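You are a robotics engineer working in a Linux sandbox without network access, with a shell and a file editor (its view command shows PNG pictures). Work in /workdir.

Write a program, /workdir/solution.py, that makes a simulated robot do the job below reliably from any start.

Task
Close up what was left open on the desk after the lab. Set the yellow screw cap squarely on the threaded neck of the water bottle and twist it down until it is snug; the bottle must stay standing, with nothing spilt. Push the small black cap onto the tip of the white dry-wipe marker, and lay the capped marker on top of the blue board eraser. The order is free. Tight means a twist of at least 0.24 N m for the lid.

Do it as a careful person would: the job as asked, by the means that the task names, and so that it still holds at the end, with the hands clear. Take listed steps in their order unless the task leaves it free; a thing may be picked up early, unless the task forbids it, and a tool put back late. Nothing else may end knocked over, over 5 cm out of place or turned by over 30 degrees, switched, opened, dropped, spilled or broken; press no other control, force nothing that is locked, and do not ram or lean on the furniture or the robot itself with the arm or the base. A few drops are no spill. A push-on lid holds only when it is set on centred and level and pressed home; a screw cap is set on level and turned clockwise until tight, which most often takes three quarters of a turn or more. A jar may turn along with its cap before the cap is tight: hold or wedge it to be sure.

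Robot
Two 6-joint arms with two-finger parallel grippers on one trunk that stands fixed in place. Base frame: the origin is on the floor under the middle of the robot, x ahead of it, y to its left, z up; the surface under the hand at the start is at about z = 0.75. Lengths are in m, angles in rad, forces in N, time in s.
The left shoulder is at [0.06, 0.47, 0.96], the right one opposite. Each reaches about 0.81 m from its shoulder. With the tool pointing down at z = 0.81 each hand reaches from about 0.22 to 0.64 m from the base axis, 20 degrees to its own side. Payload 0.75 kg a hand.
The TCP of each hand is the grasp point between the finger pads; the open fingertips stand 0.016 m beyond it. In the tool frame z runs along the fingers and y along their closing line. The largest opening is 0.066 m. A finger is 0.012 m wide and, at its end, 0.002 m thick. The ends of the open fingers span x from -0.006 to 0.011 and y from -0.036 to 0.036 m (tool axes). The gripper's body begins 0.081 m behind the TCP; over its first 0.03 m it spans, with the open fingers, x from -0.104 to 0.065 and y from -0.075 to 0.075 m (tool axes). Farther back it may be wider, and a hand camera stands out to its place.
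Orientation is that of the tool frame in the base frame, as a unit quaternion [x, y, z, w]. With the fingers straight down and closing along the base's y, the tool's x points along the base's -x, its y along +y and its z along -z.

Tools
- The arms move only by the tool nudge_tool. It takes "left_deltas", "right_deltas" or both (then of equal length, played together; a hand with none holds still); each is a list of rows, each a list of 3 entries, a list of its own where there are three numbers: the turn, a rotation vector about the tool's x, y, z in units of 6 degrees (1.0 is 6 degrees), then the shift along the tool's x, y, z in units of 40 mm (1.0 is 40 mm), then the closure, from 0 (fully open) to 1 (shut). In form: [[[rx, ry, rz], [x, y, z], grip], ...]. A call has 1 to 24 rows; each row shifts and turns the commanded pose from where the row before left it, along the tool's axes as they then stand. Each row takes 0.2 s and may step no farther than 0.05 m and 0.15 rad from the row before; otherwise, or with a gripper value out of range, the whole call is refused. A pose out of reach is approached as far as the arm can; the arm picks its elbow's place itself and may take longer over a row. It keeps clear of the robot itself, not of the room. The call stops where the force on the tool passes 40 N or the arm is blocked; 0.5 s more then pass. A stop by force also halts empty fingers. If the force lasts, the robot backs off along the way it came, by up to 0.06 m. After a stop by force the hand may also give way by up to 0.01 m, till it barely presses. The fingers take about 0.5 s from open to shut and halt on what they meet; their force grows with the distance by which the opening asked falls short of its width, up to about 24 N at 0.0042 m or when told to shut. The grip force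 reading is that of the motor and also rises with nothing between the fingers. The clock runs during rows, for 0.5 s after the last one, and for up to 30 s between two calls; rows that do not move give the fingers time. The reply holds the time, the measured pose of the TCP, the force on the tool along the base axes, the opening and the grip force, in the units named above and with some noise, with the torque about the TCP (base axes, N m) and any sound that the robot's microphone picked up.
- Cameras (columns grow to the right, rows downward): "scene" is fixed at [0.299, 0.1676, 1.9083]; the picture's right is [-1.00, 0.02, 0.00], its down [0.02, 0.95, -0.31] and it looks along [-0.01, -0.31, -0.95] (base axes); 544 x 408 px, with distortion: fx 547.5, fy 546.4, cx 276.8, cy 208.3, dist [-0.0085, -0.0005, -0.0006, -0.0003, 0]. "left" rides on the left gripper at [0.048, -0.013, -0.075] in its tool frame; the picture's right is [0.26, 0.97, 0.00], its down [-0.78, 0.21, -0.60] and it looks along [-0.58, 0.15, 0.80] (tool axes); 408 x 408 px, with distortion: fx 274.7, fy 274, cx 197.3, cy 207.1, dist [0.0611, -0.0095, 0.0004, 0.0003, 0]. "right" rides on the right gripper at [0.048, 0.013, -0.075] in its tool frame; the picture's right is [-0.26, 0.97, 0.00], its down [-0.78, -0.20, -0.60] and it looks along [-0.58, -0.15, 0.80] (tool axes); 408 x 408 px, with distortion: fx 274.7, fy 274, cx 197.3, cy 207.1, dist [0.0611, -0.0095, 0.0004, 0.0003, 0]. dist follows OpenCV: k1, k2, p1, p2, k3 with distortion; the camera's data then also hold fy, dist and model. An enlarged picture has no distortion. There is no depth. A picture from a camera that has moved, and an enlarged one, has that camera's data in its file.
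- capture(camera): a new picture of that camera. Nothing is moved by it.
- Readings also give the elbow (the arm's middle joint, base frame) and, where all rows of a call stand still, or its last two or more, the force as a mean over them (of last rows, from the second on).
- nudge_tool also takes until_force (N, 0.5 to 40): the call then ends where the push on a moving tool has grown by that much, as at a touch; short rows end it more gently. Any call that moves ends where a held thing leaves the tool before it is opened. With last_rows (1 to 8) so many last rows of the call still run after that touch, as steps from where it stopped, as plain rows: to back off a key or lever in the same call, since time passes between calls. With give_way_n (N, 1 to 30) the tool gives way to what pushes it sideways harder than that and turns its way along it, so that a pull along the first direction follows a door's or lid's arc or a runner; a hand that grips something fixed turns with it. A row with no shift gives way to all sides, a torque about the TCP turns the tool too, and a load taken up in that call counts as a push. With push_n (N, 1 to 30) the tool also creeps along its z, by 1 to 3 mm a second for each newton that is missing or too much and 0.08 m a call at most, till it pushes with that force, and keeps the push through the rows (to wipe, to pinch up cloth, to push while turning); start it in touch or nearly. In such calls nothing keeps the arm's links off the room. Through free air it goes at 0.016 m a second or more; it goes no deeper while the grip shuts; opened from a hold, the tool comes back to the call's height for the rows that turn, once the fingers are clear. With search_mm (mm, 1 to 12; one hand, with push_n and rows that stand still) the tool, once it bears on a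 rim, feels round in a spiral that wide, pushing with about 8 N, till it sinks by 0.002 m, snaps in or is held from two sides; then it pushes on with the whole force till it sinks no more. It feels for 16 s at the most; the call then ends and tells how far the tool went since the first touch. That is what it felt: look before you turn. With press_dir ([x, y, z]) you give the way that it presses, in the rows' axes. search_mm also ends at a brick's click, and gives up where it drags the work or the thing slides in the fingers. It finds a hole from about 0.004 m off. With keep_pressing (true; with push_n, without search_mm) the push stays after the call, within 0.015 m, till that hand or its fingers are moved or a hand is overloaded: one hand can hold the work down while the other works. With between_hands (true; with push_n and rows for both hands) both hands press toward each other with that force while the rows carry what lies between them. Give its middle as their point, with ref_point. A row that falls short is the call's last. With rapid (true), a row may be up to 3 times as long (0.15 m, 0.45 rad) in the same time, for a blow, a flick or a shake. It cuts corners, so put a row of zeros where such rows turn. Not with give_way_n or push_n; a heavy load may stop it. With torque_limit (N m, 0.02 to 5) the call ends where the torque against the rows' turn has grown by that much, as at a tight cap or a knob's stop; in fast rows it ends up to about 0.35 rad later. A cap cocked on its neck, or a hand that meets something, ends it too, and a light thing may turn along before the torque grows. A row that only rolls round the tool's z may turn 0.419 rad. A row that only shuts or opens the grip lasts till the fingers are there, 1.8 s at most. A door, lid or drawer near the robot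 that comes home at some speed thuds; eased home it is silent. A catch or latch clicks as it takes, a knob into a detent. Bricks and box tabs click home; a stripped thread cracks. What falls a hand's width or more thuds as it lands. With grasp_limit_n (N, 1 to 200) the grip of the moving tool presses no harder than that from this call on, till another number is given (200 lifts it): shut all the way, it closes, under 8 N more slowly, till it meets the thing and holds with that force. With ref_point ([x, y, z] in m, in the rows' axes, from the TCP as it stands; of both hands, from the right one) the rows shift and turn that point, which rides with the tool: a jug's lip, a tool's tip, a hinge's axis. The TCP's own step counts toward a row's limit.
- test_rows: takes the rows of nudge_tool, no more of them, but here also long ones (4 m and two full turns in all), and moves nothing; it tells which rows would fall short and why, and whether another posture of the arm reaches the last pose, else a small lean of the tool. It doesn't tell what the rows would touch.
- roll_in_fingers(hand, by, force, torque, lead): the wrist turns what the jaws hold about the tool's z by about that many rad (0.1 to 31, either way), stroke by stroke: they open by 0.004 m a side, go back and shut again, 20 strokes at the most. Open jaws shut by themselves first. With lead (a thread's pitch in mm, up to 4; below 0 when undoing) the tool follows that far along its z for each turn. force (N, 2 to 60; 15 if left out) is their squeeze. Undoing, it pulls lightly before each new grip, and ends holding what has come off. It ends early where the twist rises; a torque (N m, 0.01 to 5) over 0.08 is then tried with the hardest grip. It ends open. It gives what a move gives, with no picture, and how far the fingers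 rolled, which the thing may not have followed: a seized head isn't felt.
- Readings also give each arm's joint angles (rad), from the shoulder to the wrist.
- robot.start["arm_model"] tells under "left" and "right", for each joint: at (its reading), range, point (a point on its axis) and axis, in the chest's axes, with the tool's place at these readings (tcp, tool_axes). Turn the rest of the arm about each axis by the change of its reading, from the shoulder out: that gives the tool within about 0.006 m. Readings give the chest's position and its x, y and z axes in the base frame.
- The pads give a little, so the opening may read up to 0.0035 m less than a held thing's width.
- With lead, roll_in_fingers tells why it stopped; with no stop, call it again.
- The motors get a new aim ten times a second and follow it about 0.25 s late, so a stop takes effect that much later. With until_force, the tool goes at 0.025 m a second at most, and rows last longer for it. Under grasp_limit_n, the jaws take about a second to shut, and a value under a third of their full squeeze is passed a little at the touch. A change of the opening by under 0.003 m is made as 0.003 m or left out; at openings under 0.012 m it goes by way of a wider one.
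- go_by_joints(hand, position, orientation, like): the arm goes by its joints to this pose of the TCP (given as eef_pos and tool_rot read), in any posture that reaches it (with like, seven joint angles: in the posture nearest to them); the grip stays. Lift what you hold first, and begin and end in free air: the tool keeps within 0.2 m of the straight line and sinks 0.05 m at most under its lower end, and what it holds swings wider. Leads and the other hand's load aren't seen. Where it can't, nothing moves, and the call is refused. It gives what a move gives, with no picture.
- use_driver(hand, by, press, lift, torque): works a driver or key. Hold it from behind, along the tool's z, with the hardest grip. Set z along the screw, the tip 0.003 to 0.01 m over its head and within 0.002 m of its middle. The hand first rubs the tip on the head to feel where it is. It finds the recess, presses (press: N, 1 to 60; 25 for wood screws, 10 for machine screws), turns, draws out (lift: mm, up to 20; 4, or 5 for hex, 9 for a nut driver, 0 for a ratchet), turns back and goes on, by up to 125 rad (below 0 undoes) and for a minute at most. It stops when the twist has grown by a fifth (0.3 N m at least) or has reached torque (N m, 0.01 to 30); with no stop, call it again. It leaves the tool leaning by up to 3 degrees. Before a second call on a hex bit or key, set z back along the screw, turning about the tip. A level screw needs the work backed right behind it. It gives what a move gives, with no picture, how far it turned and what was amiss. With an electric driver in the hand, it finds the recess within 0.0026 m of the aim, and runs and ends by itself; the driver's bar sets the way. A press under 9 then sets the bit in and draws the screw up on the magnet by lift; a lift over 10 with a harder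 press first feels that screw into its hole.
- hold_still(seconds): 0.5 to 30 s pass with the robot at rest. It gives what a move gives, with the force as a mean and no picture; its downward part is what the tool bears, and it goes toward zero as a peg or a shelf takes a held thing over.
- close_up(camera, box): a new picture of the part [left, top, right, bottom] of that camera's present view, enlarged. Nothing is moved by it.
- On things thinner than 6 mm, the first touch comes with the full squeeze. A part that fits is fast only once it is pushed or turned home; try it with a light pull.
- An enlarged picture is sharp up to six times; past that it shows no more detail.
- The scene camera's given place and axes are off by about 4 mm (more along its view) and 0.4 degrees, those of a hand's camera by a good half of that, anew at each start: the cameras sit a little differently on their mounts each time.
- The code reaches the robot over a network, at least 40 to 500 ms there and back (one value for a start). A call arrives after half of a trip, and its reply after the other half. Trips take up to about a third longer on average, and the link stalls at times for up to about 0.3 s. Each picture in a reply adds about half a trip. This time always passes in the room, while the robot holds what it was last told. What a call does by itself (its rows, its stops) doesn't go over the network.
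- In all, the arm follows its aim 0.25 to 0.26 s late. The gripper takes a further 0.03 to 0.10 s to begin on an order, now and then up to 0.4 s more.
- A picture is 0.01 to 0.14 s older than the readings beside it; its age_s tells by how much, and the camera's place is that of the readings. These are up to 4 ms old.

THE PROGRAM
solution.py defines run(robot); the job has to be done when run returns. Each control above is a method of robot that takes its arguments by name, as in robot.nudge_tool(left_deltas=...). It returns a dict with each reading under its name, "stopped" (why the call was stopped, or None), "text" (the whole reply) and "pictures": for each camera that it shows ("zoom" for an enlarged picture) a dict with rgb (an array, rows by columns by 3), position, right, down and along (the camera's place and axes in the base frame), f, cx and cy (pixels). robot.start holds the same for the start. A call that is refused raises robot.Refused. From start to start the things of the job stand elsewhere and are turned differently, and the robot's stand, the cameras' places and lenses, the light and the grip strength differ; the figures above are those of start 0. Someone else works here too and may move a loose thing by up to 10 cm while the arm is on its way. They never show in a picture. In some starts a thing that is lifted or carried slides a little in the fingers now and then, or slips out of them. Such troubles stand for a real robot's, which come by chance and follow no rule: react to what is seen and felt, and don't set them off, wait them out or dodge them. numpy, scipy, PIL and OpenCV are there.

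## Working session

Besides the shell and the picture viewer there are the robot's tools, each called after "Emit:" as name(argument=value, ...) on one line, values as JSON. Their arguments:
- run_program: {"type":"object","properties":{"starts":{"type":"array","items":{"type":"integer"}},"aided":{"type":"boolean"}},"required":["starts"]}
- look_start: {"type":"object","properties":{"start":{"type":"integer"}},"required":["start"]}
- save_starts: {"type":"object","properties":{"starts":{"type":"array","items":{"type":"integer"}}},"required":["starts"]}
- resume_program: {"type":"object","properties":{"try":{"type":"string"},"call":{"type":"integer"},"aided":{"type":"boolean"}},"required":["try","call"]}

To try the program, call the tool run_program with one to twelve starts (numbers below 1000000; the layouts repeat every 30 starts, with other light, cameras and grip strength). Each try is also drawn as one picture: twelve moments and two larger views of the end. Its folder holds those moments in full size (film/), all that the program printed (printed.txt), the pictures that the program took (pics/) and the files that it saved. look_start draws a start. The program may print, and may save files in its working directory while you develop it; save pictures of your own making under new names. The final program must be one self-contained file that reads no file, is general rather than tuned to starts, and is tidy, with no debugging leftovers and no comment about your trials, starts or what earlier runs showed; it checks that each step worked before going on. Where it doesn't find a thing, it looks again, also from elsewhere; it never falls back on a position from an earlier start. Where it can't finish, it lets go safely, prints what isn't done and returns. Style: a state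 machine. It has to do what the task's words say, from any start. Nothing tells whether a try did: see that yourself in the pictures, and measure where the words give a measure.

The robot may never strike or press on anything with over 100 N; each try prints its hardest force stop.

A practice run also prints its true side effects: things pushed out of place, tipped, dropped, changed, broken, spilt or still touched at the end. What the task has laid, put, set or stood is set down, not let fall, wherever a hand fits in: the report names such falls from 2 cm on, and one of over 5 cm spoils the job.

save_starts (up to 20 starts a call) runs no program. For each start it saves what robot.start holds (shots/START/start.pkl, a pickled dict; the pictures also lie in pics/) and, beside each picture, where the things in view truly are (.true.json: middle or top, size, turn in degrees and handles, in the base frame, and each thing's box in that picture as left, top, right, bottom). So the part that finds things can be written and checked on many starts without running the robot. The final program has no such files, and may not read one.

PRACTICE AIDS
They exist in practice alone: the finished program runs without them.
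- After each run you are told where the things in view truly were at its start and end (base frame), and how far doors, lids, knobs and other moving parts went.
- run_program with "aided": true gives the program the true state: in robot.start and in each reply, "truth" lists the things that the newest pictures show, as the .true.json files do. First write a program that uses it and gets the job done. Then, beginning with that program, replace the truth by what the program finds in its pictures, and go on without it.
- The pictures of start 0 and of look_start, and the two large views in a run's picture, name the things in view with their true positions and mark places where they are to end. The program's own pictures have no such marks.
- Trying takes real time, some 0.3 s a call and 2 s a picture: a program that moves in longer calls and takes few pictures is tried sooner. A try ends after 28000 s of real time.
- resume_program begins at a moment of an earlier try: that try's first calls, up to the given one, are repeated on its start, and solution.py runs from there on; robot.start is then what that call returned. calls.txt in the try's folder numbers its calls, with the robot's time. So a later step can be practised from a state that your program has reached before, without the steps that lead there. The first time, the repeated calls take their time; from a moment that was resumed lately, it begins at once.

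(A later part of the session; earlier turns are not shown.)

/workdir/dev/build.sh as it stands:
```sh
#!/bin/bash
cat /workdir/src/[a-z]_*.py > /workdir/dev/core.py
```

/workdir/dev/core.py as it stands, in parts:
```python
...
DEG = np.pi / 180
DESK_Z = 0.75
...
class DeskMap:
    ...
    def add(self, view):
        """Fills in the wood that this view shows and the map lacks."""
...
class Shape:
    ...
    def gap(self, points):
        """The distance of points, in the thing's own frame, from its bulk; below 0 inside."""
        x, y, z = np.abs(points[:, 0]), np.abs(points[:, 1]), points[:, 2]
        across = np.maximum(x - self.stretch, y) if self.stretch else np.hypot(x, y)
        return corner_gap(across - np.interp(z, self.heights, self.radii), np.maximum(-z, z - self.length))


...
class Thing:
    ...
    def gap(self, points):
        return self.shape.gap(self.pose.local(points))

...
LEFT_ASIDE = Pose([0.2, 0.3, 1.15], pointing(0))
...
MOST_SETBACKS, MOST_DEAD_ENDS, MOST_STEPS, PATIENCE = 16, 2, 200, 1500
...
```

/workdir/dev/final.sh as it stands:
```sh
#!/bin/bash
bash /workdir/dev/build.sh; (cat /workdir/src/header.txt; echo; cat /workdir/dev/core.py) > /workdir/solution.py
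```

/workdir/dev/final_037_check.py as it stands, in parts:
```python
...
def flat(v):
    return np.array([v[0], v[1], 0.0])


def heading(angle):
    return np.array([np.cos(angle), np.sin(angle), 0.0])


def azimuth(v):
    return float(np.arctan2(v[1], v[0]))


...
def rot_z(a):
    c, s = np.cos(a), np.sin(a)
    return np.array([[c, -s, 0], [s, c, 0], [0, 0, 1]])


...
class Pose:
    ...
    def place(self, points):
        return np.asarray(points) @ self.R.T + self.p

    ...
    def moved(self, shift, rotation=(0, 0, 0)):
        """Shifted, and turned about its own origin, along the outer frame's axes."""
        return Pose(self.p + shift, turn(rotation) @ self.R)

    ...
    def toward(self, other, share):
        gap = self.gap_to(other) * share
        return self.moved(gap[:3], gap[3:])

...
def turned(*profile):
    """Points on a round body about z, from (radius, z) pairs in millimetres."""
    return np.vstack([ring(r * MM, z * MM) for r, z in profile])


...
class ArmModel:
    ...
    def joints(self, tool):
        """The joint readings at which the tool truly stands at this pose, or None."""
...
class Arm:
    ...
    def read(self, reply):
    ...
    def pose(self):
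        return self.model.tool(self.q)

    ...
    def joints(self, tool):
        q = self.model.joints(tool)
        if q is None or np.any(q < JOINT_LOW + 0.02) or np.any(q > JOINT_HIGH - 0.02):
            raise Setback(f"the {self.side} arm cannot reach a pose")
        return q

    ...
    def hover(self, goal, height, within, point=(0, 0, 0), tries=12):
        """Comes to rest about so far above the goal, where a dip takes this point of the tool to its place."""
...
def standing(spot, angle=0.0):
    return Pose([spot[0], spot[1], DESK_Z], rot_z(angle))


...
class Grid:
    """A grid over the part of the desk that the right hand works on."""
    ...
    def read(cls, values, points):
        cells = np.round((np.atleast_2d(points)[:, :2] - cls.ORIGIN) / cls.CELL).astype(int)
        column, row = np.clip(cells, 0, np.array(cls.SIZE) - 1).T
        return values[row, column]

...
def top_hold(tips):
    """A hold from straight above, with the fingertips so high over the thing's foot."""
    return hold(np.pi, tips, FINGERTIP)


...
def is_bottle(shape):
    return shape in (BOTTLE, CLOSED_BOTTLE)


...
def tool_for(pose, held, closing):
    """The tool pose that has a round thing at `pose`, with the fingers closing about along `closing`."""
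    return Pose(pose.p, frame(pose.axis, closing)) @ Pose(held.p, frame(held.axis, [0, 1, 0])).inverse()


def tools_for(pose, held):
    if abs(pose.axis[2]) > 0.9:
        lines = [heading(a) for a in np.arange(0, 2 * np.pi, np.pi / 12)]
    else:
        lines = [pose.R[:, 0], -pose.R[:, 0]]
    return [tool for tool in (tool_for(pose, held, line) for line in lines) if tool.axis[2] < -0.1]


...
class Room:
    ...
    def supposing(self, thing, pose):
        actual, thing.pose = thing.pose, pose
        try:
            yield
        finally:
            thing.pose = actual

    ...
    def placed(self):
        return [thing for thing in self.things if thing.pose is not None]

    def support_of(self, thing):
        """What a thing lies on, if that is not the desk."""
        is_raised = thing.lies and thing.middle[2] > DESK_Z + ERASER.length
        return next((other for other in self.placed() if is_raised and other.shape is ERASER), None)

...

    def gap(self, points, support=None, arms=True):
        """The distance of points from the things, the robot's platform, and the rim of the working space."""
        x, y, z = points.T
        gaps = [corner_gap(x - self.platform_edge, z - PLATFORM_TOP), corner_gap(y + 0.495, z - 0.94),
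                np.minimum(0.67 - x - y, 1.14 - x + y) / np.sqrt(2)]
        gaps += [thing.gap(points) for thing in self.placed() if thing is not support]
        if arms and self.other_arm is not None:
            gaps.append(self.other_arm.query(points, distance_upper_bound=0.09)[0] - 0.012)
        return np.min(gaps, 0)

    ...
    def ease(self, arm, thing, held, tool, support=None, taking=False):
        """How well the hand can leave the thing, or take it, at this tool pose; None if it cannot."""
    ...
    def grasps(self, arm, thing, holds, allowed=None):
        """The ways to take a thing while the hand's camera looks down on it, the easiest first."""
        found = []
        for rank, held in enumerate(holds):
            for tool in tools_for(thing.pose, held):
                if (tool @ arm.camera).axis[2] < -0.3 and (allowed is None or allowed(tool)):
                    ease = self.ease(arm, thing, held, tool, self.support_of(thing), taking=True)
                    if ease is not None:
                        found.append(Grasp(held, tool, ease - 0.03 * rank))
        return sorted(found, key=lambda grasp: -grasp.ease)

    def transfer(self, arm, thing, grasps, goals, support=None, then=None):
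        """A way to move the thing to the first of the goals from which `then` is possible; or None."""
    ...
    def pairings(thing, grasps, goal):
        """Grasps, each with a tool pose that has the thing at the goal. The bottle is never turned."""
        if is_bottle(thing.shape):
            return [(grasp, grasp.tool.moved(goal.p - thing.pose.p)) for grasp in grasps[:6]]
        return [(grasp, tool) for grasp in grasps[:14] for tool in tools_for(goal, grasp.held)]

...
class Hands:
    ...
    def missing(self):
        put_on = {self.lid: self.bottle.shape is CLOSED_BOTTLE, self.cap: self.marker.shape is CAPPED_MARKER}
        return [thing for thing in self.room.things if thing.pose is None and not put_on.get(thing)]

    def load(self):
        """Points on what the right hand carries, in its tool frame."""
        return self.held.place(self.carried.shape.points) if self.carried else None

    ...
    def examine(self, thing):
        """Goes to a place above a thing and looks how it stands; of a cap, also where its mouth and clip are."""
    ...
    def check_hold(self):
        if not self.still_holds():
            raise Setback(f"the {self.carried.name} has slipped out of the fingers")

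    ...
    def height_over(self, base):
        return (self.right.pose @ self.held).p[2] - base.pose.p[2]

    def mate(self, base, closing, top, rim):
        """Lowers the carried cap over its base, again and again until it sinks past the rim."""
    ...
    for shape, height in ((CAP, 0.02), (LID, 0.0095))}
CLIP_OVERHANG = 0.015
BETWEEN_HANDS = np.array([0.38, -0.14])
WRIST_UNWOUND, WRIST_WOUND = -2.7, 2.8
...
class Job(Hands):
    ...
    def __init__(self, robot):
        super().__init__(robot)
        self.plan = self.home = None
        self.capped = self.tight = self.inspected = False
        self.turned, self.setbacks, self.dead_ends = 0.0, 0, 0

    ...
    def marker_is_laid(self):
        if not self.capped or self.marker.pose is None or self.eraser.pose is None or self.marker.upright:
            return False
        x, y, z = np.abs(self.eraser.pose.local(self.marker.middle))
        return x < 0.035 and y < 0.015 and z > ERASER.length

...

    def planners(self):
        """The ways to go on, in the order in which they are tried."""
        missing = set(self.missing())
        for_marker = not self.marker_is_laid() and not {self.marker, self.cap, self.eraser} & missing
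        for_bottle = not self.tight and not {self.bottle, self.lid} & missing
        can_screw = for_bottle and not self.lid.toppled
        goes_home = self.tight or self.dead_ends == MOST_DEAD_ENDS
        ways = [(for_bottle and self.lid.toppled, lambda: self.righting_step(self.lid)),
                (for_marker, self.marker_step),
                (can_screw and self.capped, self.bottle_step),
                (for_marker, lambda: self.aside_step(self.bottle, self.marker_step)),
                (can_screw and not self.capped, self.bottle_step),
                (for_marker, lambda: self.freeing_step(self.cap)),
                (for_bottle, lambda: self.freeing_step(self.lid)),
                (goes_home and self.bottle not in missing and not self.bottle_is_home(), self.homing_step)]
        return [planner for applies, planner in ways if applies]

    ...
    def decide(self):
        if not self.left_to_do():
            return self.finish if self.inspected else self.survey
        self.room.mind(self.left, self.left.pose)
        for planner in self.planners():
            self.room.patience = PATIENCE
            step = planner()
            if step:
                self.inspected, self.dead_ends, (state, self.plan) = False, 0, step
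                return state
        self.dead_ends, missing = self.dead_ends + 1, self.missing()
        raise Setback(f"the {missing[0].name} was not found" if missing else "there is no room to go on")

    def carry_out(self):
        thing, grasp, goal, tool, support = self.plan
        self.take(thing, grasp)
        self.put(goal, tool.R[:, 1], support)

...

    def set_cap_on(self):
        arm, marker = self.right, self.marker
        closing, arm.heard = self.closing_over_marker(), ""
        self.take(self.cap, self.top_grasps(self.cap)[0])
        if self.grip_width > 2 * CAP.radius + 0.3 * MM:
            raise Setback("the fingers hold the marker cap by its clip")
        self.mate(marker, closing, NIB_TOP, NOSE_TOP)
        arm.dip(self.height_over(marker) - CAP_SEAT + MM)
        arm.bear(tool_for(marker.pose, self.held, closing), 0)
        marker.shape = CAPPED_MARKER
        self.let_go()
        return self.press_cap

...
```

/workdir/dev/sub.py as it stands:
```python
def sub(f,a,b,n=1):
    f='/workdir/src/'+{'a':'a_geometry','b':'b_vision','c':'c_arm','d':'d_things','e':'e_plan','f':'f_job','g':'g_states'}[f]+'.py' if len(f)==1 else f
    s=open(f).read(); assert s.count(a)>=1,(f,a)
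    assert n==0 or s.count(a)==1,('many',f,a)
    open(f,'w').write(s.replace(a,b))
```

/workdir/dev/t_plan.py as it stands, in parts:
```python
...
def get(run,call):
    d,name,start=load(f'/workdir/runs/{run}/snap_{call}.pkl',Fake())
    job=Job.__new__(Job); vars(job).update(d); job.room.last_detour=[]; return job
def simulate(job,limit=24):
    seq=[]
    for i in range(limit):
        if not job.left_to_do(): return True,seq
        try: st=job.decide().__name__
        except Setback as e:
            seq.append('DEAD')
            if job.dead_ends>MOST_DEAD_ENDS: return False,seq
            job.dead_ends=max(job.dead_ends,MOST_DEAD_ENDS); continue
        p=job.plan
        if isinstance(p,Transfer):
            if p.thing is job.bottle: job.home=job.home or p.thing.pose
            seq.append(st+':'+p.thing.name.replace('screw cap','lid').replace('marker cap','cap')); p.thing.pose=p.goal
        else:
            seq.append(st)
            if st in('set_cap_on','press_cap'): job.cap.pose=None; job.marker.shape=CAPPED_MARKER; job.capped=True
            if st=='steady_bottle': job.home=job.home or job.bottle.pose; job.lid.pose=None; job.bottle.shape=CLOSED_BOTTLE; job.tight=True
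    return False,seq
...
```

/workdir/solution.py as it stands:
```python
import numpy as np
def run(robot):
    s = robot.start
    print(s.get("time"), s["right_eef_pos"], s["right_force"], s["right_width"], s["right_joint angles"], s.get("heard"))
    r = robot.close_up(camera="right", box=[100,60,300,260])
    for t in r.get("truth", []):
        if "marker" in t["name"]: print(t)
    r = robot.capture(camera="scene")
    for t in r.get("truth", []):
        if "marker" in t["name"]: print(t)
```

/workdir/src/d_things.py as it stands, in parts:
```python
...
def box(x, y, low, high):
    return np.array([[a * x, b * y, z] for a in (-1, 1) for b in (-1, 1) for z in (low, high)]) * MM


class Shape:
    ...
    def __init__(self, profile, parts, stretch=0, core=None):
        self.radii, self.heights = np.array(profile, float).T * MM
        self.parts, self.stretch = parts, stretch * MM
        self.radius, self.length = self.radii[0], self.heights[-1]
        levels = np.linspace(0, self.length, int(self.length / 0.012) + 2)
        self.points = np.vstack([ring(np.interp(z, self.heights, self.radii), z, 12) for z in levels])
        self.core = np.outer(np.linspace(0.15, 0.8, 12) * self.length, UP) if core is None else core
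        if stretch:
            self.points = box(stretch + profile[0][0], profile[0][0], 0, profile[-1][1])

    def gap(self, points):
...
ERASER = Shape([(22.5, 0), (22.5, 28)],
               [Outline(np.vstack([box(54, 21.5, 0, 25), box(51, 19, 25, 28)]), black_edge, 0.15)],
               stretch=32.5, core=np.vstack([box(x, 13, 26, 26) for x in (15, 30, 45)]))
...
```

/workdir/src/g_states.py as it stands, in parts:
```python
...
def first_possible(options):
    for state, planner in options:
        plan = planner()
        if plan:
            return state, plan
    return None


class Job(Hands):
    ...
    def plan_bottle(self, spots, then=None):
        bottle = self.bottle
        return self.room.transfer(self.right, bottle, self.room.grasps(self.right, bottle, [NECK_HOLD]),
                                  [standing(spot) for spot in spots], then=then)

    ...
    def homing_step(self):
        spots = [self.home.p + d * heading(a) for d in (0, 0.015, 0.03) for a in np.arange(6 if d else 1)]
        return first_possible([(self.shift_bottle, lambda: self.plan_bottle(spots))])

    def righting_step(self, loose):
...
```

```bash
cd /workdir/dev; python - <<'E'
from sub import sub
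sub('f','''    def mate(self, base, closing, top, rim):
        """Lowers the carried cap over its base, again and again until it sinks past the rim."""
        arm = self.right

        def tool_at(height, aside=0.0):
            return tool_for(base.pose.moved(UP * height + aside), self.held, closing)

        def sinks_past(height, within, aside=0.0):
            arm.hover(tool_at(height - MM, aside), 5 * MM, within, self.held.p)
            for least in (1.0, 2.5):
                arm.dip(self.height_over(base) - height + 5.5 * MM)
                self.check_hold()
                if not height - 2.5 * MM < self.height_over(base) < height - least * MM:
                    break
            return self.height_over(base) < height - 2.5 * MM

''','''    def mate(self, base, closing, top, rim, depth):
        """Lowers the carried cap over its base, again and again until it sinks so deep past the rim.

        Where it comes to rest on the rim instead, that height tells how far it truly is from the camera.
        """
        arm = self.right

        def tool_at(height, aside=0.0):
            return tool_for(base.pose.moved(UP * height + aside), self.held, closing)

        def sinks(start, end, within, aside=0.0):
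            arm.hover(tool_at(start - MM, aside), 5 * MM, within, self.held.p)
            for _ in range(4):
                before = self.height_over(base)
                arm.dip(min(before - end + 3.5 * MM, 7 * MM))
                self.check_hold()
                if not end < self.height_over(base) < before - 1.5 * MM:
                    break
            return self.height_over(base) < end

''')
sub('f','''            if top > rim and not sinks_past(top, 0.8 * MM):
                continue
            for index in range(5):
                aside = heading(2.4 * index + attempt) * (index > 1) * (0.7 + 0.3 * attempt) * MM
                if sinks_past(rim, 0.45 * MM, aside):
                    return
''','''            if top > rim and not sinks(top, top - 2.5 * MM, 0.8 * MM):
                continue
            for index in range(5):
                aside = heading(2.4 * index + attempt) * (index > 1) * (0.7 + 0.3 * attempt) * MM
                if sinks(rim, rim - depth + 0.7 * MM * attempt, 0.45 * MM, aside):
                    return
                if index == 0:
                    sight_line, error = self.held.p - arm.camera.p, self.height_over(base) - rim
                    self.held = self.held.moved(sight_line / sight_line[2] * np.clip(error, -4 * MM, 4 * MM))
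''')
sub('g','self.mate(marker, closing, NIB_TOP, NOSE_TOP)','self.mate(marker, closing, NIB_TOP, NOSE_TOP, 5.5 * MM)')
sub('g','self.mate(self.bottle, closing, NECK_TOP, NECK_TOP)','self.mate(self.bottle, closing, NECK_TOP, NECK_TOP, 2 * MM)')
E
python - <<'E'
import glob,pickle,re,numpy as np
for d in sorted(glob.glob('/workdir/runs/0[23]*')):
    try: L=pickle.load(open(d+'/log.pkl','rb'))
    except: continue
    S={}
    for i,(n,k,r) in enumerate(L):
        for t in r.get('truth',[]) if r.get('pictures') else []:
            if t['name']=='board eraser':
                p=np.array(t['centre'][:2])
                if 'p' in S and np.linalg.norm(p-S['p'])>0.01: print(d[-12:],i,r.get('time'),S['p'],S['y'],'->',p,t['yaw'],'d %.0f'%(1e3*np.linalg.norm(p-S['p'])))
                S=dict(p=p,y=t['yaw'])
E
ls ../shots | tr '\n' ' '
```

```text
/027_start14 122 None [ 0.267 -0.196] 3.0 -> [ 0.331 -0.268] 7.0 d 96
/031_start35 20 None [ 0.317 -0.208] -30.0 -> [ 0.287 -0.266] -43.0 d 65
/032_start79 266 None [ 0.453 -0.204] -8.0 -> [ 0.455 -0.159] -15.0 d 45
/032_start83 108 None [ 0.394 -0.213] -119.0 -> [ 0.443 -0.238] -119.0 d 55
/035_start25 20 None [ 0.272 -0.187] 99.0 -> [ 0.325 -0.204] 102.0 d 56
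/035_start25 21 None [ 0.325 -0.204] 102.0 -> [ 0.361 -0.216] 101.0 d 38
/035_start26 18 None [ 0.273 -0.212] -32.0 -> [ 0.31 -0.26] -33.0 d 61
/035_start26 19 None [ 0.31 -0.26] -33.0 -> [ 0.334 -0.291] -33.0 d 39
/035_start28 105 None [ 0.339 -0.078] -140.0 -> [ 0.389 -0.046] -139.0 d 59
/035_start76 19 None [ 0.314 -0.194] 53.0 -> [ 0.236 -0.218] 52.0 d 82
/036_start12 62 None [ 0.412 -0.214] -55.0 -> [ 0.451 -0.177] -57.0 d 54
0 1 10 11 12 13 14 15 16 17 18 19 2 20 21 22 23 24 25 26 27 28 29 3 30 31 32 33 34 35 36 37 38 39 4 5 6 7 8 9 
```

```bash
cd /workdir/dev; bash build.sh; nproc; cat > t_erase.py <<'E'
import sys,json
from t_plan import *
def layout(n):
    T={}
    for f in glob.glob(f'/workdir/shots/{n}/pics/*.true.json'):
        j=json.load(open(f)); j=j if isinstance(j,list) else j.get('things',j.get('truth'))
        for t in j: T[t['name']]=t
    return T
BASE=('035_start79',)
def fresh(n,edge=None):
    run='031_start33'; T=open(f'/workdir/runs/{run}/out.txt').read()
    call=int(re.findall(r'== \w+ call (\d+)',T)[2]); job=get(run,call); job.left.q=job.left.model.joints(LEFT_ASIDE)
    L=layout(n); sh=[0.035,-0.035] if n%30==5 else [0,0]
    def c(name,default): return np.r_[L[name]['centre'][:2] if name in L else np.add(default,sh),DESK_Z]
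    job.bottle.pose=standing(c('water bottle',[0,0])); job.lid.pose=standing(c('lid',[0.24,-0.311]))
    job.cap.pose=standing(c('marker cap',[0.383,-0.128]),job.cap.pose and azimuth(job.cap.pose.R[:,0]))
    job.marker.pose=job.marker.pose.moved(flat(c('dry-wipe marker',[0.541,-0.073])-job.marker.middle))
    job.eraser.pose=standing(c('board eraser',[0,0]),L['board eraser']['yaw']*DEG)
    job.room.platform_edge=edge or 0.184
    return job
def move_eraser(job,rng):
    e=job.eraser; old=e.pose; e.pose=None
    pts=np.array([[x,y,z] for x in np.linspace(-.055,.055,12) for y in np.linspace(-.0225,.0225,5) for z in(0.003,0.025)])
    for k in range(300):
        pose=Pose(old.p+rng.uniform(0.04,0.1)*heading(rng.uniform(0,7)),rot_z(rng.uniform(-15,15)*DEG)@old.R)
        way=np.vstack([old.toward(pose,s).place(pts) for s in(0.33,0.66,1)])
        if min(t.gap(way).min() for t in job.room.placed())>0.005 and Grid.read(job.room.bare,pose.place(pts)).min()>0 and pose.place(pts)[:,0].min()>0.19: e.pose=pose; return
    e.pose=old
def run_case(a):
    n,seed=a; rng=np.random.default_rng(seed); job=fresh(n,rng.normal(0.184,0.002)); t0=time.time()
    k=int(rng.choice([0,0,0,1,2,3,4])); ok,seq=simulate(job,k) if k else (False,[])
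    if job.marker_is_laid(): return f'skip {n} {seed}'
    move_eraser(job,rng); e=job.eraser.pose
    near=[(round(job.eraser.gap(o.pose.place(o.shape.points)).min()*1e3),o.name) for o in job.room.placed() if o is not job.eraser]
    ok,seq2=simulate(job)
    return f'{"ok  " if ok else "FAIL"} {n} {seed} {e.p[:2].round(3).tolist()} {azimuth(e.R[:,0])/DEG:.0f} {sorted(near)[:2]} {time.time()-t0:.0f}s '+' '.join(seq+['|']+seq2)
if __name__=='__main__':
    if sys.argv[1]=='309':
        job=fresh(9); job.eraser.pose=standing(np.array([0.302,-0.271,DESK_Z]),166*DEG); print(simulate(job))
    else:
        seeds=range(int(sys.argv[1]),int(sys.argv[2])) if ',' not in sys.argv[1] else [int(s) for s in sys.argv[1].split(',') if s]
        with Pool(2) as p:
            for r in p.imap(run_case,[(k%30,k) for k in seeds]): print(r,flush=True)
E
time python t_erase.py 309; (timeout 560 python t_erase.py 0 150 > erase0.txt; cut -c1-230 erase0.txt | grep -c ok; grep FAIL erase0.txt | cut -c1-230)
```

```text
2
(False, ['lay_down:marker', 'stand_up:marker', 'set_cap_on', 'DEAD', 'DEAD'])
130
FAIL 4 34 [0.318, -0.301] 71 [(24, 'bottle'), (32, 'screw cap')] 78s | lay_down:marker stand_up:marker set_cap_on lay_on_eraser:marker shift_bottle:bottle shift_bottle:bottle steady_bottle DEAD DEAD
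FAIL 9 39 [0.25, -0.263] 163 [(11, 'screw cap'), (52, 'bottle')] 8s | lay_down:marker stand_up:marker set_cap_on DEAD DEAD
FAIL 21 51 [0.265, -0.232] 96 [(8, 'screw cap'), (99, 'bottle')] 7s lay_down:marker stand_up:marker set_cap_on lay_down:marker | DEAD DEAD
FAIL 26 56 [0.249, -0.26] -36 [(8, 'screw cap'), (88, 'bottle')] 8s | lay_down:marker stand_up:marker set_cap_on DEAD DEAD
FAIL 2 62 [0.425, -0.177] -92 [(10, 'marker cap'), (39, 'marker')] 9s lay_down:marker | DEAD DEAD
FAIL 21 111 [0.259, -0.23] 103 [(8, 'screw cap'), (95, 'bottle')] 8s lay_down:marker stand_up:marker set_cap_on | DEAD DEAD
FAIL 28 118 [0.339, -0.12] -127 [(6, 'marker cap'), (141, 'screw cap')] 1s lay_down:marker stand_up:marker | shift_bottle:bottle steady_bottle shift_bottle:bottle DEAD DEAD
real	0m8.480s
user	0m8.342s
sys	0m0.149s
```

```bash
cd /workdir/dev; python - <<'E'
from sub import sub
sub('d','''            self.points = box(stretch + profile[0][0], profile[0][0], 0, profile[-1][1])
''','''            half_length, half_width, height = stretch + profile[0][0], profile[0][0], profile[-1][1]
            self.points = np.vstack([box(half_length * share, half_width, 0, height) for share in (1, 0.6, 0.2)])
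''')
sub('e','''        for rank, held in enumerate(holds):
            for tool in tools_for(thing.pose, held):
''','''        for rank, held in enumerate(holds):
            squarely = [tool_for(thing.pose, held, side * thing.pose.R[:, 1]) for side in (1, -1)]
            for tool in squarely if thing.shape is ERASER else tools_for(thing.pose, held):
''')
sub('e','''The bottle is never turned."""
        if is_bottle(thing.shape):''','''Bottle and eraser are never turned."""
        if is_bottle(thing.shape) or thing.shape is ERASER:''')
sub('e','''    def gap(self, points, support=None, arms=True):''','''    def nearby_places(self, thing, home, reach):
        """Poses on the bare desk within `reach` of a home pose, those farthest from the other things first."""
        places = []
        for pose in (home.moved(share * reach * heading(a)) for share in (0.6, 1) for a in np.arange(12) * np.pi / 6):
            with self.supposing(thing, pose):
                points = pose.place(thing.shape.points)
                room = min(thing.gap(other.pose.place(other.shape.points)).min()
                           for other in self.placed() if other is not thing)
            if room > 0.01 and Grid.read(self.bare, points).min() > 0:
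                places.append((room, pose))
        return [pose for _, pose in sorted(places, key=lambda place: -place[0])]

    def gap(self, points, support=None, arms=True):''')
sub('g','''CLIP_OVERHANG = 0.015
''','''ERASER_HOLDS = [top_hold(tips) @ Pose([x, 0, 0]) for tips in (0.009, 0.016) for x in (0, 0.02, -0.02, 0.036, -0.036)]
CLIP_OVERHANG, MOST_ERASER_SHIFT = 0.015, 0.035
''')
sub('g','self.plan = self.home = None','self.plan = self.home = self.eraser_home = None')
sub('g','''    def planners(self):
''','''    def next_step(self):
        """The first state, with its plan, that one of the planners finds; or None."""
        for planner in self.planners():
            self.room.patience = PATIENCE
            step = planner()
            if step:
                return step
        self.room.patience = PATIENCE
        return None

    def eraser_step(self):
        """Shifts the bare eraser a little, if that makes a next step possible."""
        room, eraser = self.room, self.eraser
        if self.missing() or room.support_of(self.marker):
            return None
        grasps = room.grasps(self.right, eraser, ERASER_HOLDS)
        goals = room.nearby_places(eraser, self.eraser_home or eraser.pose, MOST_ERASER_SHIFT)
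        plan = room.transfer(self.right, eraser, grasps, goals[:10], then=self.next_step)
        return plan and (self.shift_eraser, plan)

    def planners(self):
''')
sub('g','''        for planner in self.planners():
            self.room.patience = PATIENCE
            step = planner()
            if step:
                self.inspected, self.dead_ends, (state, self.plan) = False, 0, step
                return state
''','''        step = self.next_step() or self.eraser_step()
        if step:
            self.inspected, self.dead_ends, (state, self.plan) = False, 0, step
            return state
''')
sub('g','''    def set_cap_on(self):''','''    def shift_eraser(self):
        self.eraser_home = self.eraser_home or self.eraser.pose
        self.carry_out()
        self.examine(self.eraser)
        return self.decide

    def set_cap_on(self):''')
E
sed -i 's/job.room.last_detour=\[\]; return job/job.room.last_detour=[]; vars(job).setdefault("eraser_home",None); return job/; s/            if p.thing is job.bottle: job.home=job.home or p.thing.pose/&\n            if p.thing is job.eraser: job.eraser_home=job.eraser_home or p.thing.pose/' t_plan.py
bash build.sh; python t_erase.py 309; python t_erase.py 34,39,51,56,62,111,118 | cut -c1-260; sed -n 110,135p ../src/d_things.py
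```

```text
(True, ['lay_down:marker', 'stand_up:marker', 'set_cap_on', 'shift_eraser:eraser', 'lay_down:marker', 'lay_on_eraser:marker', 'shift_bottle:bottle', 'steady_bottle', 'shift_bottle:bottle'])
FAIL 4 34 [0.318, -0.301] 71 [(24, 'bottle'), (32, 'screw cap')] 79s | lay_down:marker stand_up:marker set_cap_on lay_on_eraser:marker shift_bottle:bottle shift_bottle:bottle steady_bottle DEAD DEAD
ok   9 39 [0.25, -0.263] 163 [(11, 'screw cap'), (52, 'bottle')] 7s | lay_down:marker stand_up:marker set_cap_on shift_eraser:eraser lay_down:marker lay_on_eraser:marker shift_bottle:bottle steady_bottle shift_bottle:bottle
ok   21 51 [0.265, -0.232] 96 [(8, 'screw cap'), (99, 'bottle')] 5s lay_down:marker stand_up:marker set_cap_on lay_down:marker | shift_eraser:eraser lay_on_eraser:marker shift_bottle:bottle steady_bottle shift_bottle:bottle
ok   26 56 [0.249, -0.26] -36 [(8, 'screw cap'), (88, 'bottle')] 5s | lay_down:marker stand_up:marker set_cap_on shift_eraser:eraser lay_on_eraser:marker shift_bottle:bottle steady_bottle shift_bottle:bottle
ok   2 62 [0.425, -0.177] -92 [(10, 'marker cap'), (39, 'marker')] 5s lay_down:marker | shift_eraser:eraser stand_up:marker set_cap_on lay_on_eraser:marker shift_bottle:bottle steady_bottle shift_bottle:bottle
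ok   21 111 [0.259, -0.23] 103 [(8, 'screw cap'), (95, 'bottle')] 5s lay_down:marker stand_up:marker set_cap_on | shift_eraser:eraser lay_on_eraser:marker shift_bottle:bottle steady_bottle shift_bottle:bottle
ok   28 118 [0.339, -0.12] -127 [(6, 'marker cap'), (141, 'screw cap')] 2s lay_down:marker stand_up:marker | shift_bottle:bottle steady_bottle shift_bottle:bottle shift_eraser:eraser set_cap_on lay_down:marker lay_on_eraser:marker

    def is_gone(self, view):
        return self.bareness(view) > (0.4 if self.shape is ERASER else 0.97)

    @property
    def middle(self):
        return self.pose.place(UP * self.shape.length / 2)

    @property
    def upright(self):
        return self.pose.axis[2] > 0.9

    @property
    def toppled(self):
        return self.pose is not None and not self.upright

    @property
    def lies(self):
        return abs(self.pose.axis[2]) < 0.9


def without(view, things):
    """The view, with these things marked as hiding what lies behind them."""
    view = copy.copy(view)
    for thing in things:
        view.hide(thing.pose.place(thing.shape.points), 2)
```

```bash
cd /workdir/dev; cat > /tmp/t34.py <<'E'
import sys; sys.path.insert(0,'/workdir/dev')
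from t_erase import *
rng=np.random.default_rng(34); job=fresh(4,rng.normal(0.184,0.002)); k=int(rng.choice([0,0,0,1,2,3,4])); move_eraser(job,rng)
print('bottle',job.bottle.pose.p)
for i in range(7):
    t0=time.time(); print(simulate(job,1),job.bottle.pose.p.round(3),round(time.time()-t0))
room=job.room
g=room.grasps(job.right,job.bottle,[NECK_HOLD]); print(len(g))
goal=job.home
for gr,tool in room.pairings(job.bottle,g,goal): print(room.ease(job.right,job.bottle,gr.held,tool))
E
python /tmp/t34.py
```

```text
bottle [ 0.27 -0.4   0.75]
(False, ['lay_down:marker']) [ 0.27 -0.4   0.75] 0
(False, ['stand_up:marker']) [ 0.27 -0.4   0.75] 0
(False, ['set_cap_on']) [ 0.27 -0.4   0.75] 0
(False, ['lay_on_eraser:marker']) [ 0.27 -0.4   0.75] 0
(False, ['shift_bottle:bottle']) [ 0.43 -0.27  0.75] 50
(False, ['shift_bottle:bottle']) [ 0.38 -0.14  0.75] 0
(False, ['steady_bottle']) [ 0.38 -0.14  0.75] 0
23
2.691900014322142
2.7061763707398327
2.721661362578766
2.6763808363128962
2.7031369558544074
2.6906102683281876
```

```bash
cd /workdir/dev; grep -n "def homing_step" -A4 ../src/g_states.py; python - <<'E'
from sub import sub
sub('g','''        spots = [self.home.p + d * heading(a) for d in (0, 0.015, 0.03) for a in np.arange(6 if d else 1)]
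        return first_possible([(self.shift_bottle, lambda: self.plan_bottle(spots))])
''','''        """Sets the bottle back in its place, or first at a spot from which that can be done."""
        def go_home(reaches=(0, 0.015, 0.03)):
            return self.plan_bottle([self.home.p + d * heading(a) for d in reaches for a in np.arange(6 if d else 1)])

        def stop_over():
            spots = self.room.spots(self.bottle, 0.05, 0.06, self.home.p)
            return self.plan_bottle(spots[:200:8], lambda: go_home([0]))

        return first_possible([(self.shift_bottle, go_home), (self.shift_bottle, stop_over)])
''')
E
bash build.sh; timeout 550 python t_erase.py 34, | cut -c1-260
```

```text
191:    def homing_step(self):
192-        spots = [self.home.p + d * heading(a) for d in (0, 0.015, 0.03) for a in np.arange(6 if d else 1)]
193-        return first_possible([(self.shift_bottle, lambda: self.plan_bottle(spots))])
194-
195-    def righting_step(self, loose):
ok   4 34 [0.318, -0.301] 71 [(24, 'bottle'), (32, 'screw cap')] 83s | lay_down:marker stand_up:marker set_cap_on lay_on_eraser:marker shift_bottle:bottle shift_bottle:bottle steady_bottle shift_bottle:bottle shift_bottle:bottle
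```

```bash
cd /workdir; bash dev/final.sh; cat > dev/pm.py <<'E'
import glob,os,json,sys,cv2,numpy as np
def table(run):
    calls=[l.split() for l in open(f'/workdir/runs/{run}/calls.txt') if l.strip() and l.split()[0].isdigit()]
    cu=[c for c in calls if c[-1]=='close_up']; pics=sorted(glob.glob(f'/workdir/runs/{run}/pics/*_zoom.png'),key=lambda p:int(os.path.basename(p).split('_')[0]))
    return [(int(c[0]),float(c[1]),p,json.load(open(p[:-4]+'.json'))) for c,p in zip(cu,pics)]
if __name__=='__main__':
    T=table(sys.argv[1])
    if len(sys.argv)==2:
        print(' '.join(f"{c}:{'S' if j['position'][2]>1.5 else ','.join('%d'%round(v*100) for v in j['position'])}" for c,t,p,j in T if j['f']<300 ))
    else:
        lo,hi=int(sys.argv[2]),int(sys.argv[3]); ims=[]
        for c,t,p,j in T:
            if lo<=c<=hi and (len(sys.argv)<5 or j['position'][2]<1.5):
                im=cv2.resize(cv2.imread(p),(390,390),interpolation=cv2.INTER_AREA); cv2.putText(im,f'{c} {t:.0f}s',(5,22),0,0.7,(0,0,255),2); ims.append(im)
        ims=ims[:16]
        while len(ims)%4: ims.append(np.zeros_like(ims[0]))
        cv2.imwrite('/workdir/dev/o.png',np.vstack([np.hstack(ims[i:i+4]) for i in range(0,len(ims),4)]))
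E
for s in 302 318 320; do cat runs/037_start$s/printed.txt; python dev/pm.py 037_start$s; done
```

```text
steady_bottle: the fingers did not close on the bottle as expected
8:24,-33,121 10:42,-37,117 12:34,-24,116 14:23,-15,121 16:26,-22,91 19:40,-4,92 24:45,-14,92 28:46,-13,87 42:24,-21,88 56:26,-17,91 60:39,-21,93 64:35,-21,88 71:33,-21,90 74:32,-13,85 75:32,-13,85 86:34,-14,102 92:38,-17,95 96:38,-17,89 106:29,-24,101 110:29,-24,99 124:29,-24,100 140:28,-24,101 146:33,-15,91 153:32,-18,93 157:39,-6,93 161:49,-16,88 162:49,-16,88 173:49,-14,86 174:49,-14,86 179:27,-37,113 183:27,-37,107 232:33,-15,104 241:33,-16,107 245:29,-18,111 251:39,3,105 254:39,3,96 257:39,-3,96 258:29,-18,111 283:23,-33,121 285:42,-37,117 287:34,-24,116 289:23,-15,121 291:26,-22,91 297:39,-6,111 302:39,3,104 305:39,3,97 308:39,-3,96 309:39,-6,111 317:39,-5,111 323:28,-32,95 327:28,-32,89 339:41,-14,109 343:42,-14,107 394:36,-10,109 403:32,-16,113 407:32,-16,107 456:27,-37,103 465:27,-37,107 469:23,-33,120 471:42,-37,117 473:34,-24,116 475:23,-15,121
lay_down: the marker is not where it was
6:24,-33,121 8:42,-36,118 10:34,-23,116 12:23,-15,120 14:26,-22,90 17:40,-4,92 22:44,-16,88 26:46,-14,83 37:47,-12,84 43:26,-30,85 44:26,-30,85 58:33,-31,91 62:32,-14,92 66:30,-18,88 73:30,-21,90 77:32,-13,87 93:29,-13,102 99:39,-17,95 103:39,-17,90 123:24,-24,101 127:24,-24,99 142:24,-24,99 160:24,-24,100 166:33,-15,91 174:30,-17,94 177:36,-23,85 178:36,-23,85 190:36,-18,92 195:24,-32,121 197:42,-36,117 199:34,-23,116 201:23,-15,120 203:26,-22,90 208:28,-22,95 212:27,-22,89 219:25,-22,89 222:37,-14,92 226:42,-18,93 227:42,-18,93 242:43,-18,92 249:41,-31,113 253:41,-31,107 391:33,-13,103 402:33,-13,106 406:29,-16,111 411:39,4,105 414:38,4,97 417:38,-1,96 418:29,-16,111 426:29,-16,111 432:29,-32,95 436:29,-32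,89 453:42,-11,108 457:42,-11,106 508:36,-8,108 517:33,-14,112 521:33,-14,106 664:41,-31,103 681:41,-31,106 685:24,-32,120 687:42,-36,118 689:34,-23,116 691:23,-15,120
shift_bottle: the bottle slides in the fingers
shift_bottle: the bottle slides in the fingers
shift_bottle: the bottle slides in the fingers
shift_bottle: the bottle slides in the fingers
8:24,-33,120 10:43,-36,117 12:35,-23,116 14:25,-14,121 16:26,-22,91 19:39,-4,92 24:47,-12,92 28:48,-11,87 41:48,-11,87 45:21,-17,88 46:21,-17,88 58:21,-13,91 62:34,-17,93 66:30,-17,89 87:32,-30,86 101:34,-19,102 106:40,-17,95 110:40,-16,89 127:22,-24,101 131:22,-24,99 145:22,-24,99 161:22,-24,101 168:30,-15,91 178:28,-18,93 181:34,-23,85 182:34,-23,85 196:34,-18,92 201:26,-20,95 205:25,-20,89 213:24,-20,90 216:35,-12,92 220:40,-17,92 221:40,-17,92 229:41,-16,91 235:42,-28,113 239:42,-28,107 267:24,-32,121 269:43,-36,118 271:35,-23,116 273:25,-14,120 275:26,-22,91 281:38,-29,113 285:38,-29,107 325:24,-32,121 327:43,-36,118 329:35,-23,116 331:25,-14,120 333:26,-22,91 338:31,-38,113 342:31,-37,107 364:25,-32,120 366:43,-36,118 368:35,-23,116 370:25,-14,121 372:26,-22,91 377:32,-36,113 381:32,-36,107 405:24,-32,121 407:43,-36,118 409:35,-23,116 411:25,-14,121 413:26,-22,91 418:31,-33,113 422:31,-33,107 501:33,-11,104 517:33,-11,107 521:29,-13,111 527:38,6,105 530:37,6,97 533:37,0,96 534:29,-13,111 541:29,-13,111 547:29,-32,95 551:29,-32,89 570:42,-10,109 574:42,-10,107 637:36,-6,109 645:34,-14,112 649:34,-14,107 784:41,-29,104 795:41,-29,107 799:24,-32,121 801:43,-36,118 803:35,-23,116 805:25,-15,121
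```

```bash
cd /workdir; python dev/pm.py 037_start302 240 312 h; sed -n 258,282p runs/037_start302/calls.txt | tr '\n' '|'
```

```text
258 286.9 s close_up|259 287.3 s close_up|260 289.1 s nudge_tool|261 290.1 s nudge_tool|262 291.1 s nudge_tool|263 292.1 s nudge_tool|264 293.2 s nudge_tool|265 294.2 s nudge_tool|266 295.2 s nudge_tool|267 296.2 s nudge_tool|268 297.3 s nudge_tool|269 298.3 s nudge_tool|270 299.6 s nudge_tool|271 300.6 s nudge_tool|272 301.6 s nudge_tool|273 303.0 s nudge_tool|274 304.6 s nudge_tool|275 305.7 s nudge_tool|276 307.1 s nudge_tool|277 308.5 s nudge_tool|278 310.8 s nudge_tool|279 315.9 s nudge_tool|280 317.7 s nudge_tool|281 320.2 s nudge_tool|282 321.7 s nudge_tool|
```

View /workdir/dev/o.png

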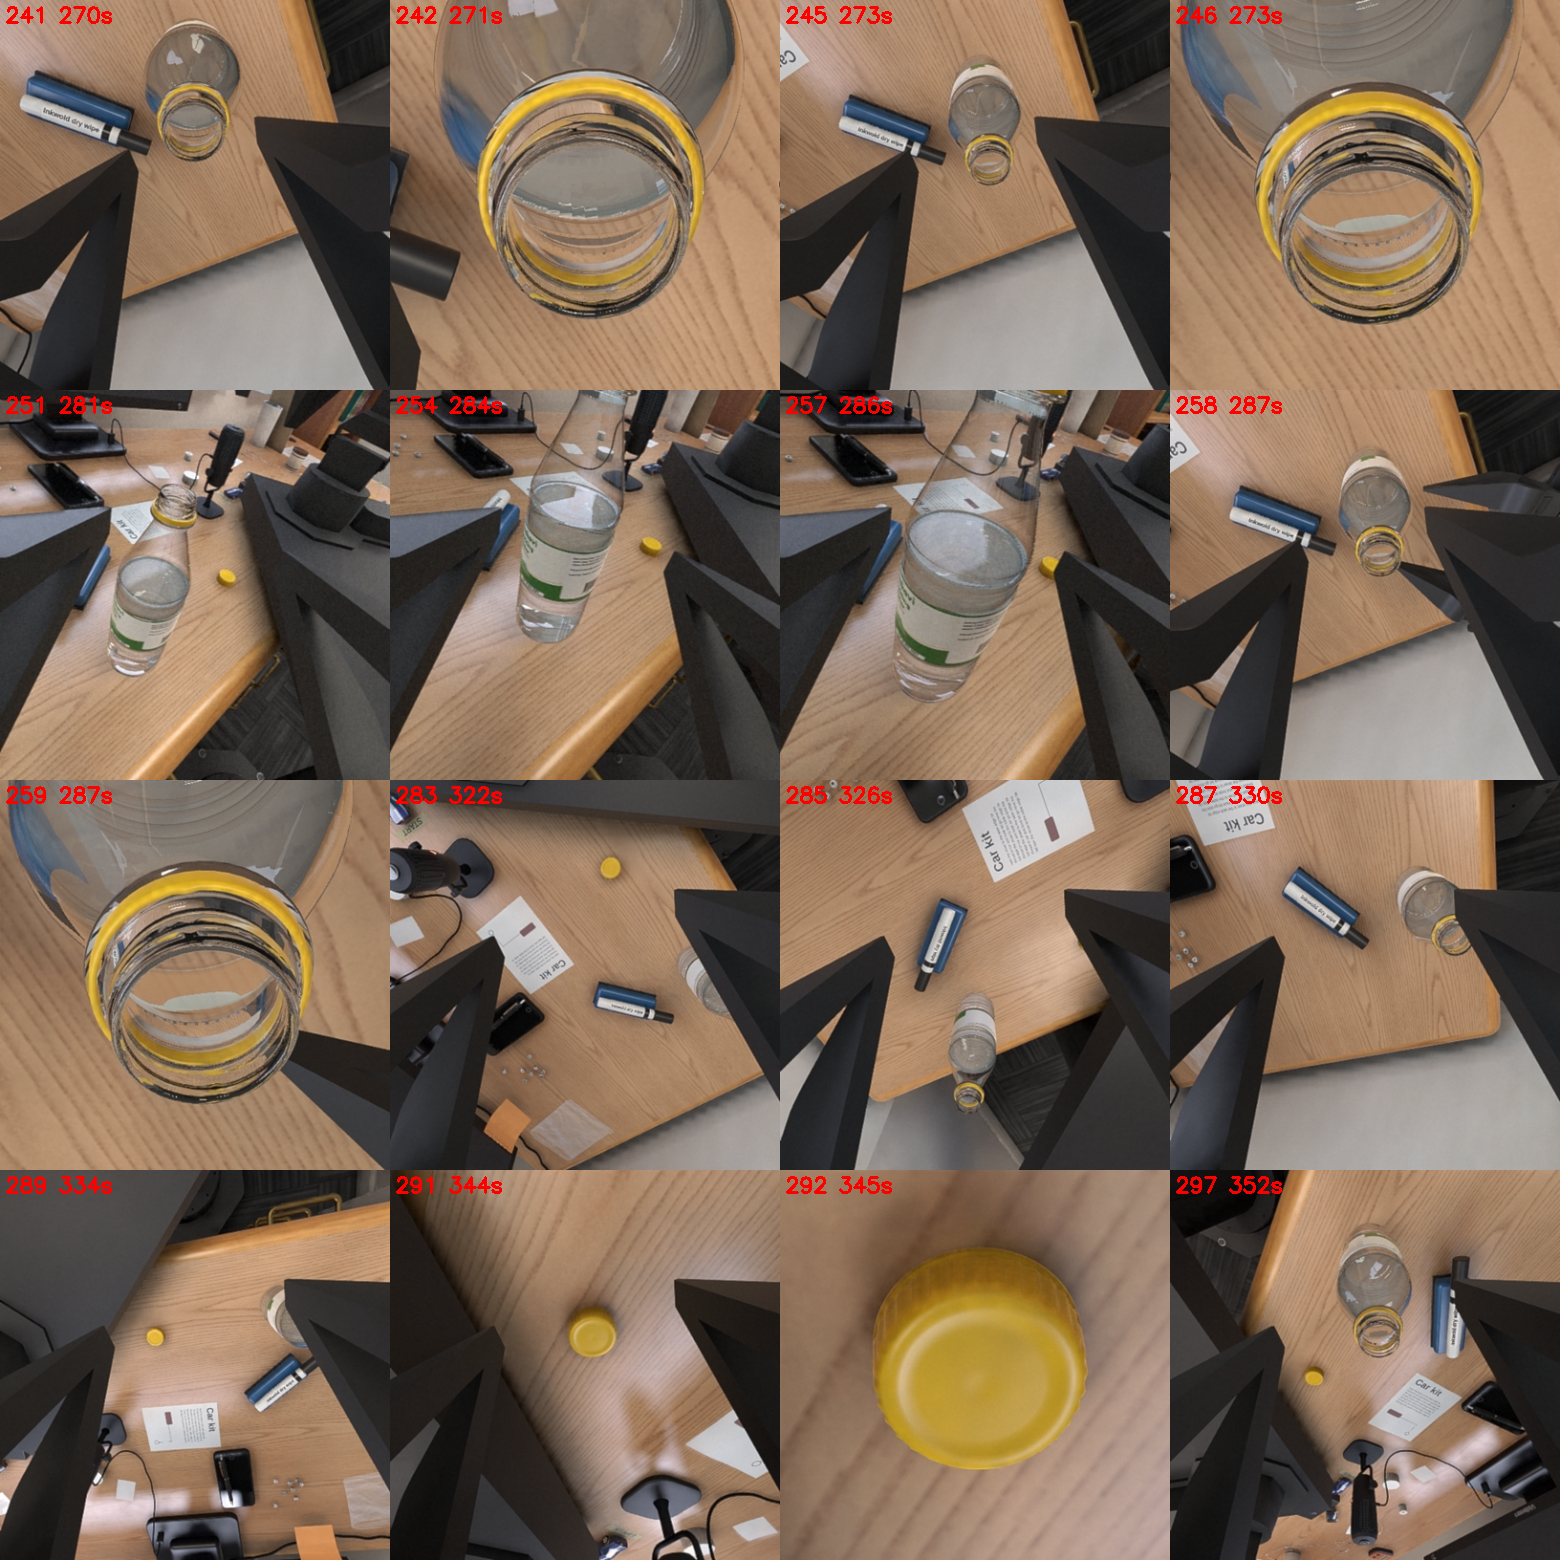

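```bash
cd /workdir; for f in runs/03[1256]*/out.txt; do awk -v f=$f '/^== /{s=($2=="steady_bottle")} s&&/settle/{a=$2" "$4" "$7" "$8" "$9" "$10" "$11} s&&/ grip /{print substr(f,6,12), a, $3}' $f; done | cut -c1-100; python dev/pm.py 037_start320 234 345 h
```

```text
031_start21/ True 2 [0.24 0.34 0.31] [ 0.38 0.0532
031_start21/ True 4 [-0.72 -0.24 0.13] [ 0.03 0.0514
031_start21/ True 7 [ 0.59 -0.09 0.1 ] 0.0522
031_start32/ True 4 [ 0.32 -0.18 -0.69] [-0.26 0.0555
031_start33/ True 6 [ 0.07 -0.66 0.38] [-0.21 0.0519
031_start35/ True 3 [-0.1 -0.06 -0.36] [-0.03 -0.24 0.0524
031_start38/ True 4 [ 0.54 -0.32 -0.2 ] 0.0521
031_start39/ True 4 [-0.06 -0.25 -0.15] [-0.06 0.09 0.052
031_start6/o True 3 [-0.41 -0.19 0.22] [-0.03 0.11 0.0524
031_start67/ True 7 [ 0. -0.37 -0.31] [-0.09 0.0522
032_start41/ True 6 [ 0. -0.76 -0.07] [-0.13 0.0536
032_start47/ True 3 [ 0.16 -0.21 -0.77] [-0.04 0.0531
032_start48/ True 3 [ 0.72 -0.16 -0.19] [0. 0.0515
032_start50/ True 3 [ 0.01 -0.21 -0.51] [-0.08 0.0518
032_start52/ True 2 [0.44 0.52 0.37] [0.14 0.02 0.0533
032_start54/ True 5 [-0.48 -0.36 0.4 ] [-0.13 0.0519
032_start76/ True 4 [ 0.59 -0.49 0.03] [-0.12 0.0514
032_start83/ False 12 [-0.69 0.1 -1.37] [-0.33 0.33 0.053
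035_start25/ True 3 [ 0.3 -0.57 0.36] [-0.25 0.0527
035_start26/ True 3 [ 0.22 0.17 -0.55] [-0.05 0.0536
035_start27/ False 12 [-0.6 0.96 -3.48] [ 0.34 0.0536
035_start28/ True 3 [-0.04 -0. -0.34] [ 0.08 0.0533
035_start29/ True 7 [-0.59 -0.44 0.32] [-0.23 -0.03 0.0526
035_start45/ True 5 [-0.35 -0.83 0.1 ] [-0.13 0.0508
035_start76/ True 8 [-0.23 -0.59 -0.35] [-0.19 -0.26 0.0514
035_start79/ True 9 [ 0.68 0.31 -0.8 ] 0.0532
036_start1/o True 4 [ 0.63 -0.32 -0.52] [0.15 0.0525
036_start10/ True 3 [ 0.26 -0.3 -0.62] [ 0.0528
036_start10/ True 4 [ 0.21 -0.16 -0.62] [ 0.053
036_start12/ True 8 [-0.1 -0.6 -0.12] [-0.51 0.32 0.0518
036_start17/ True 6 [-0.44 -0.54 0.16] [-0.41 -0.06 0.0525
036_start17/ True 5 [ 0.17 -0.2 0.24] [-0.07 0.0522
036_start19/ True 3 [ 0.16 -0.62 0.27] [ 0.0517
036_start19/ True 7 [ 0.57 -0.44 -0.09] [-0.25 0.0521
036_start4/o True 2 [ 0.53 0.28 -0.44] [ 0.0514
036_start4/o True 2 [ 0.19 0.71 -0.23] [-0.05 0.0504
```

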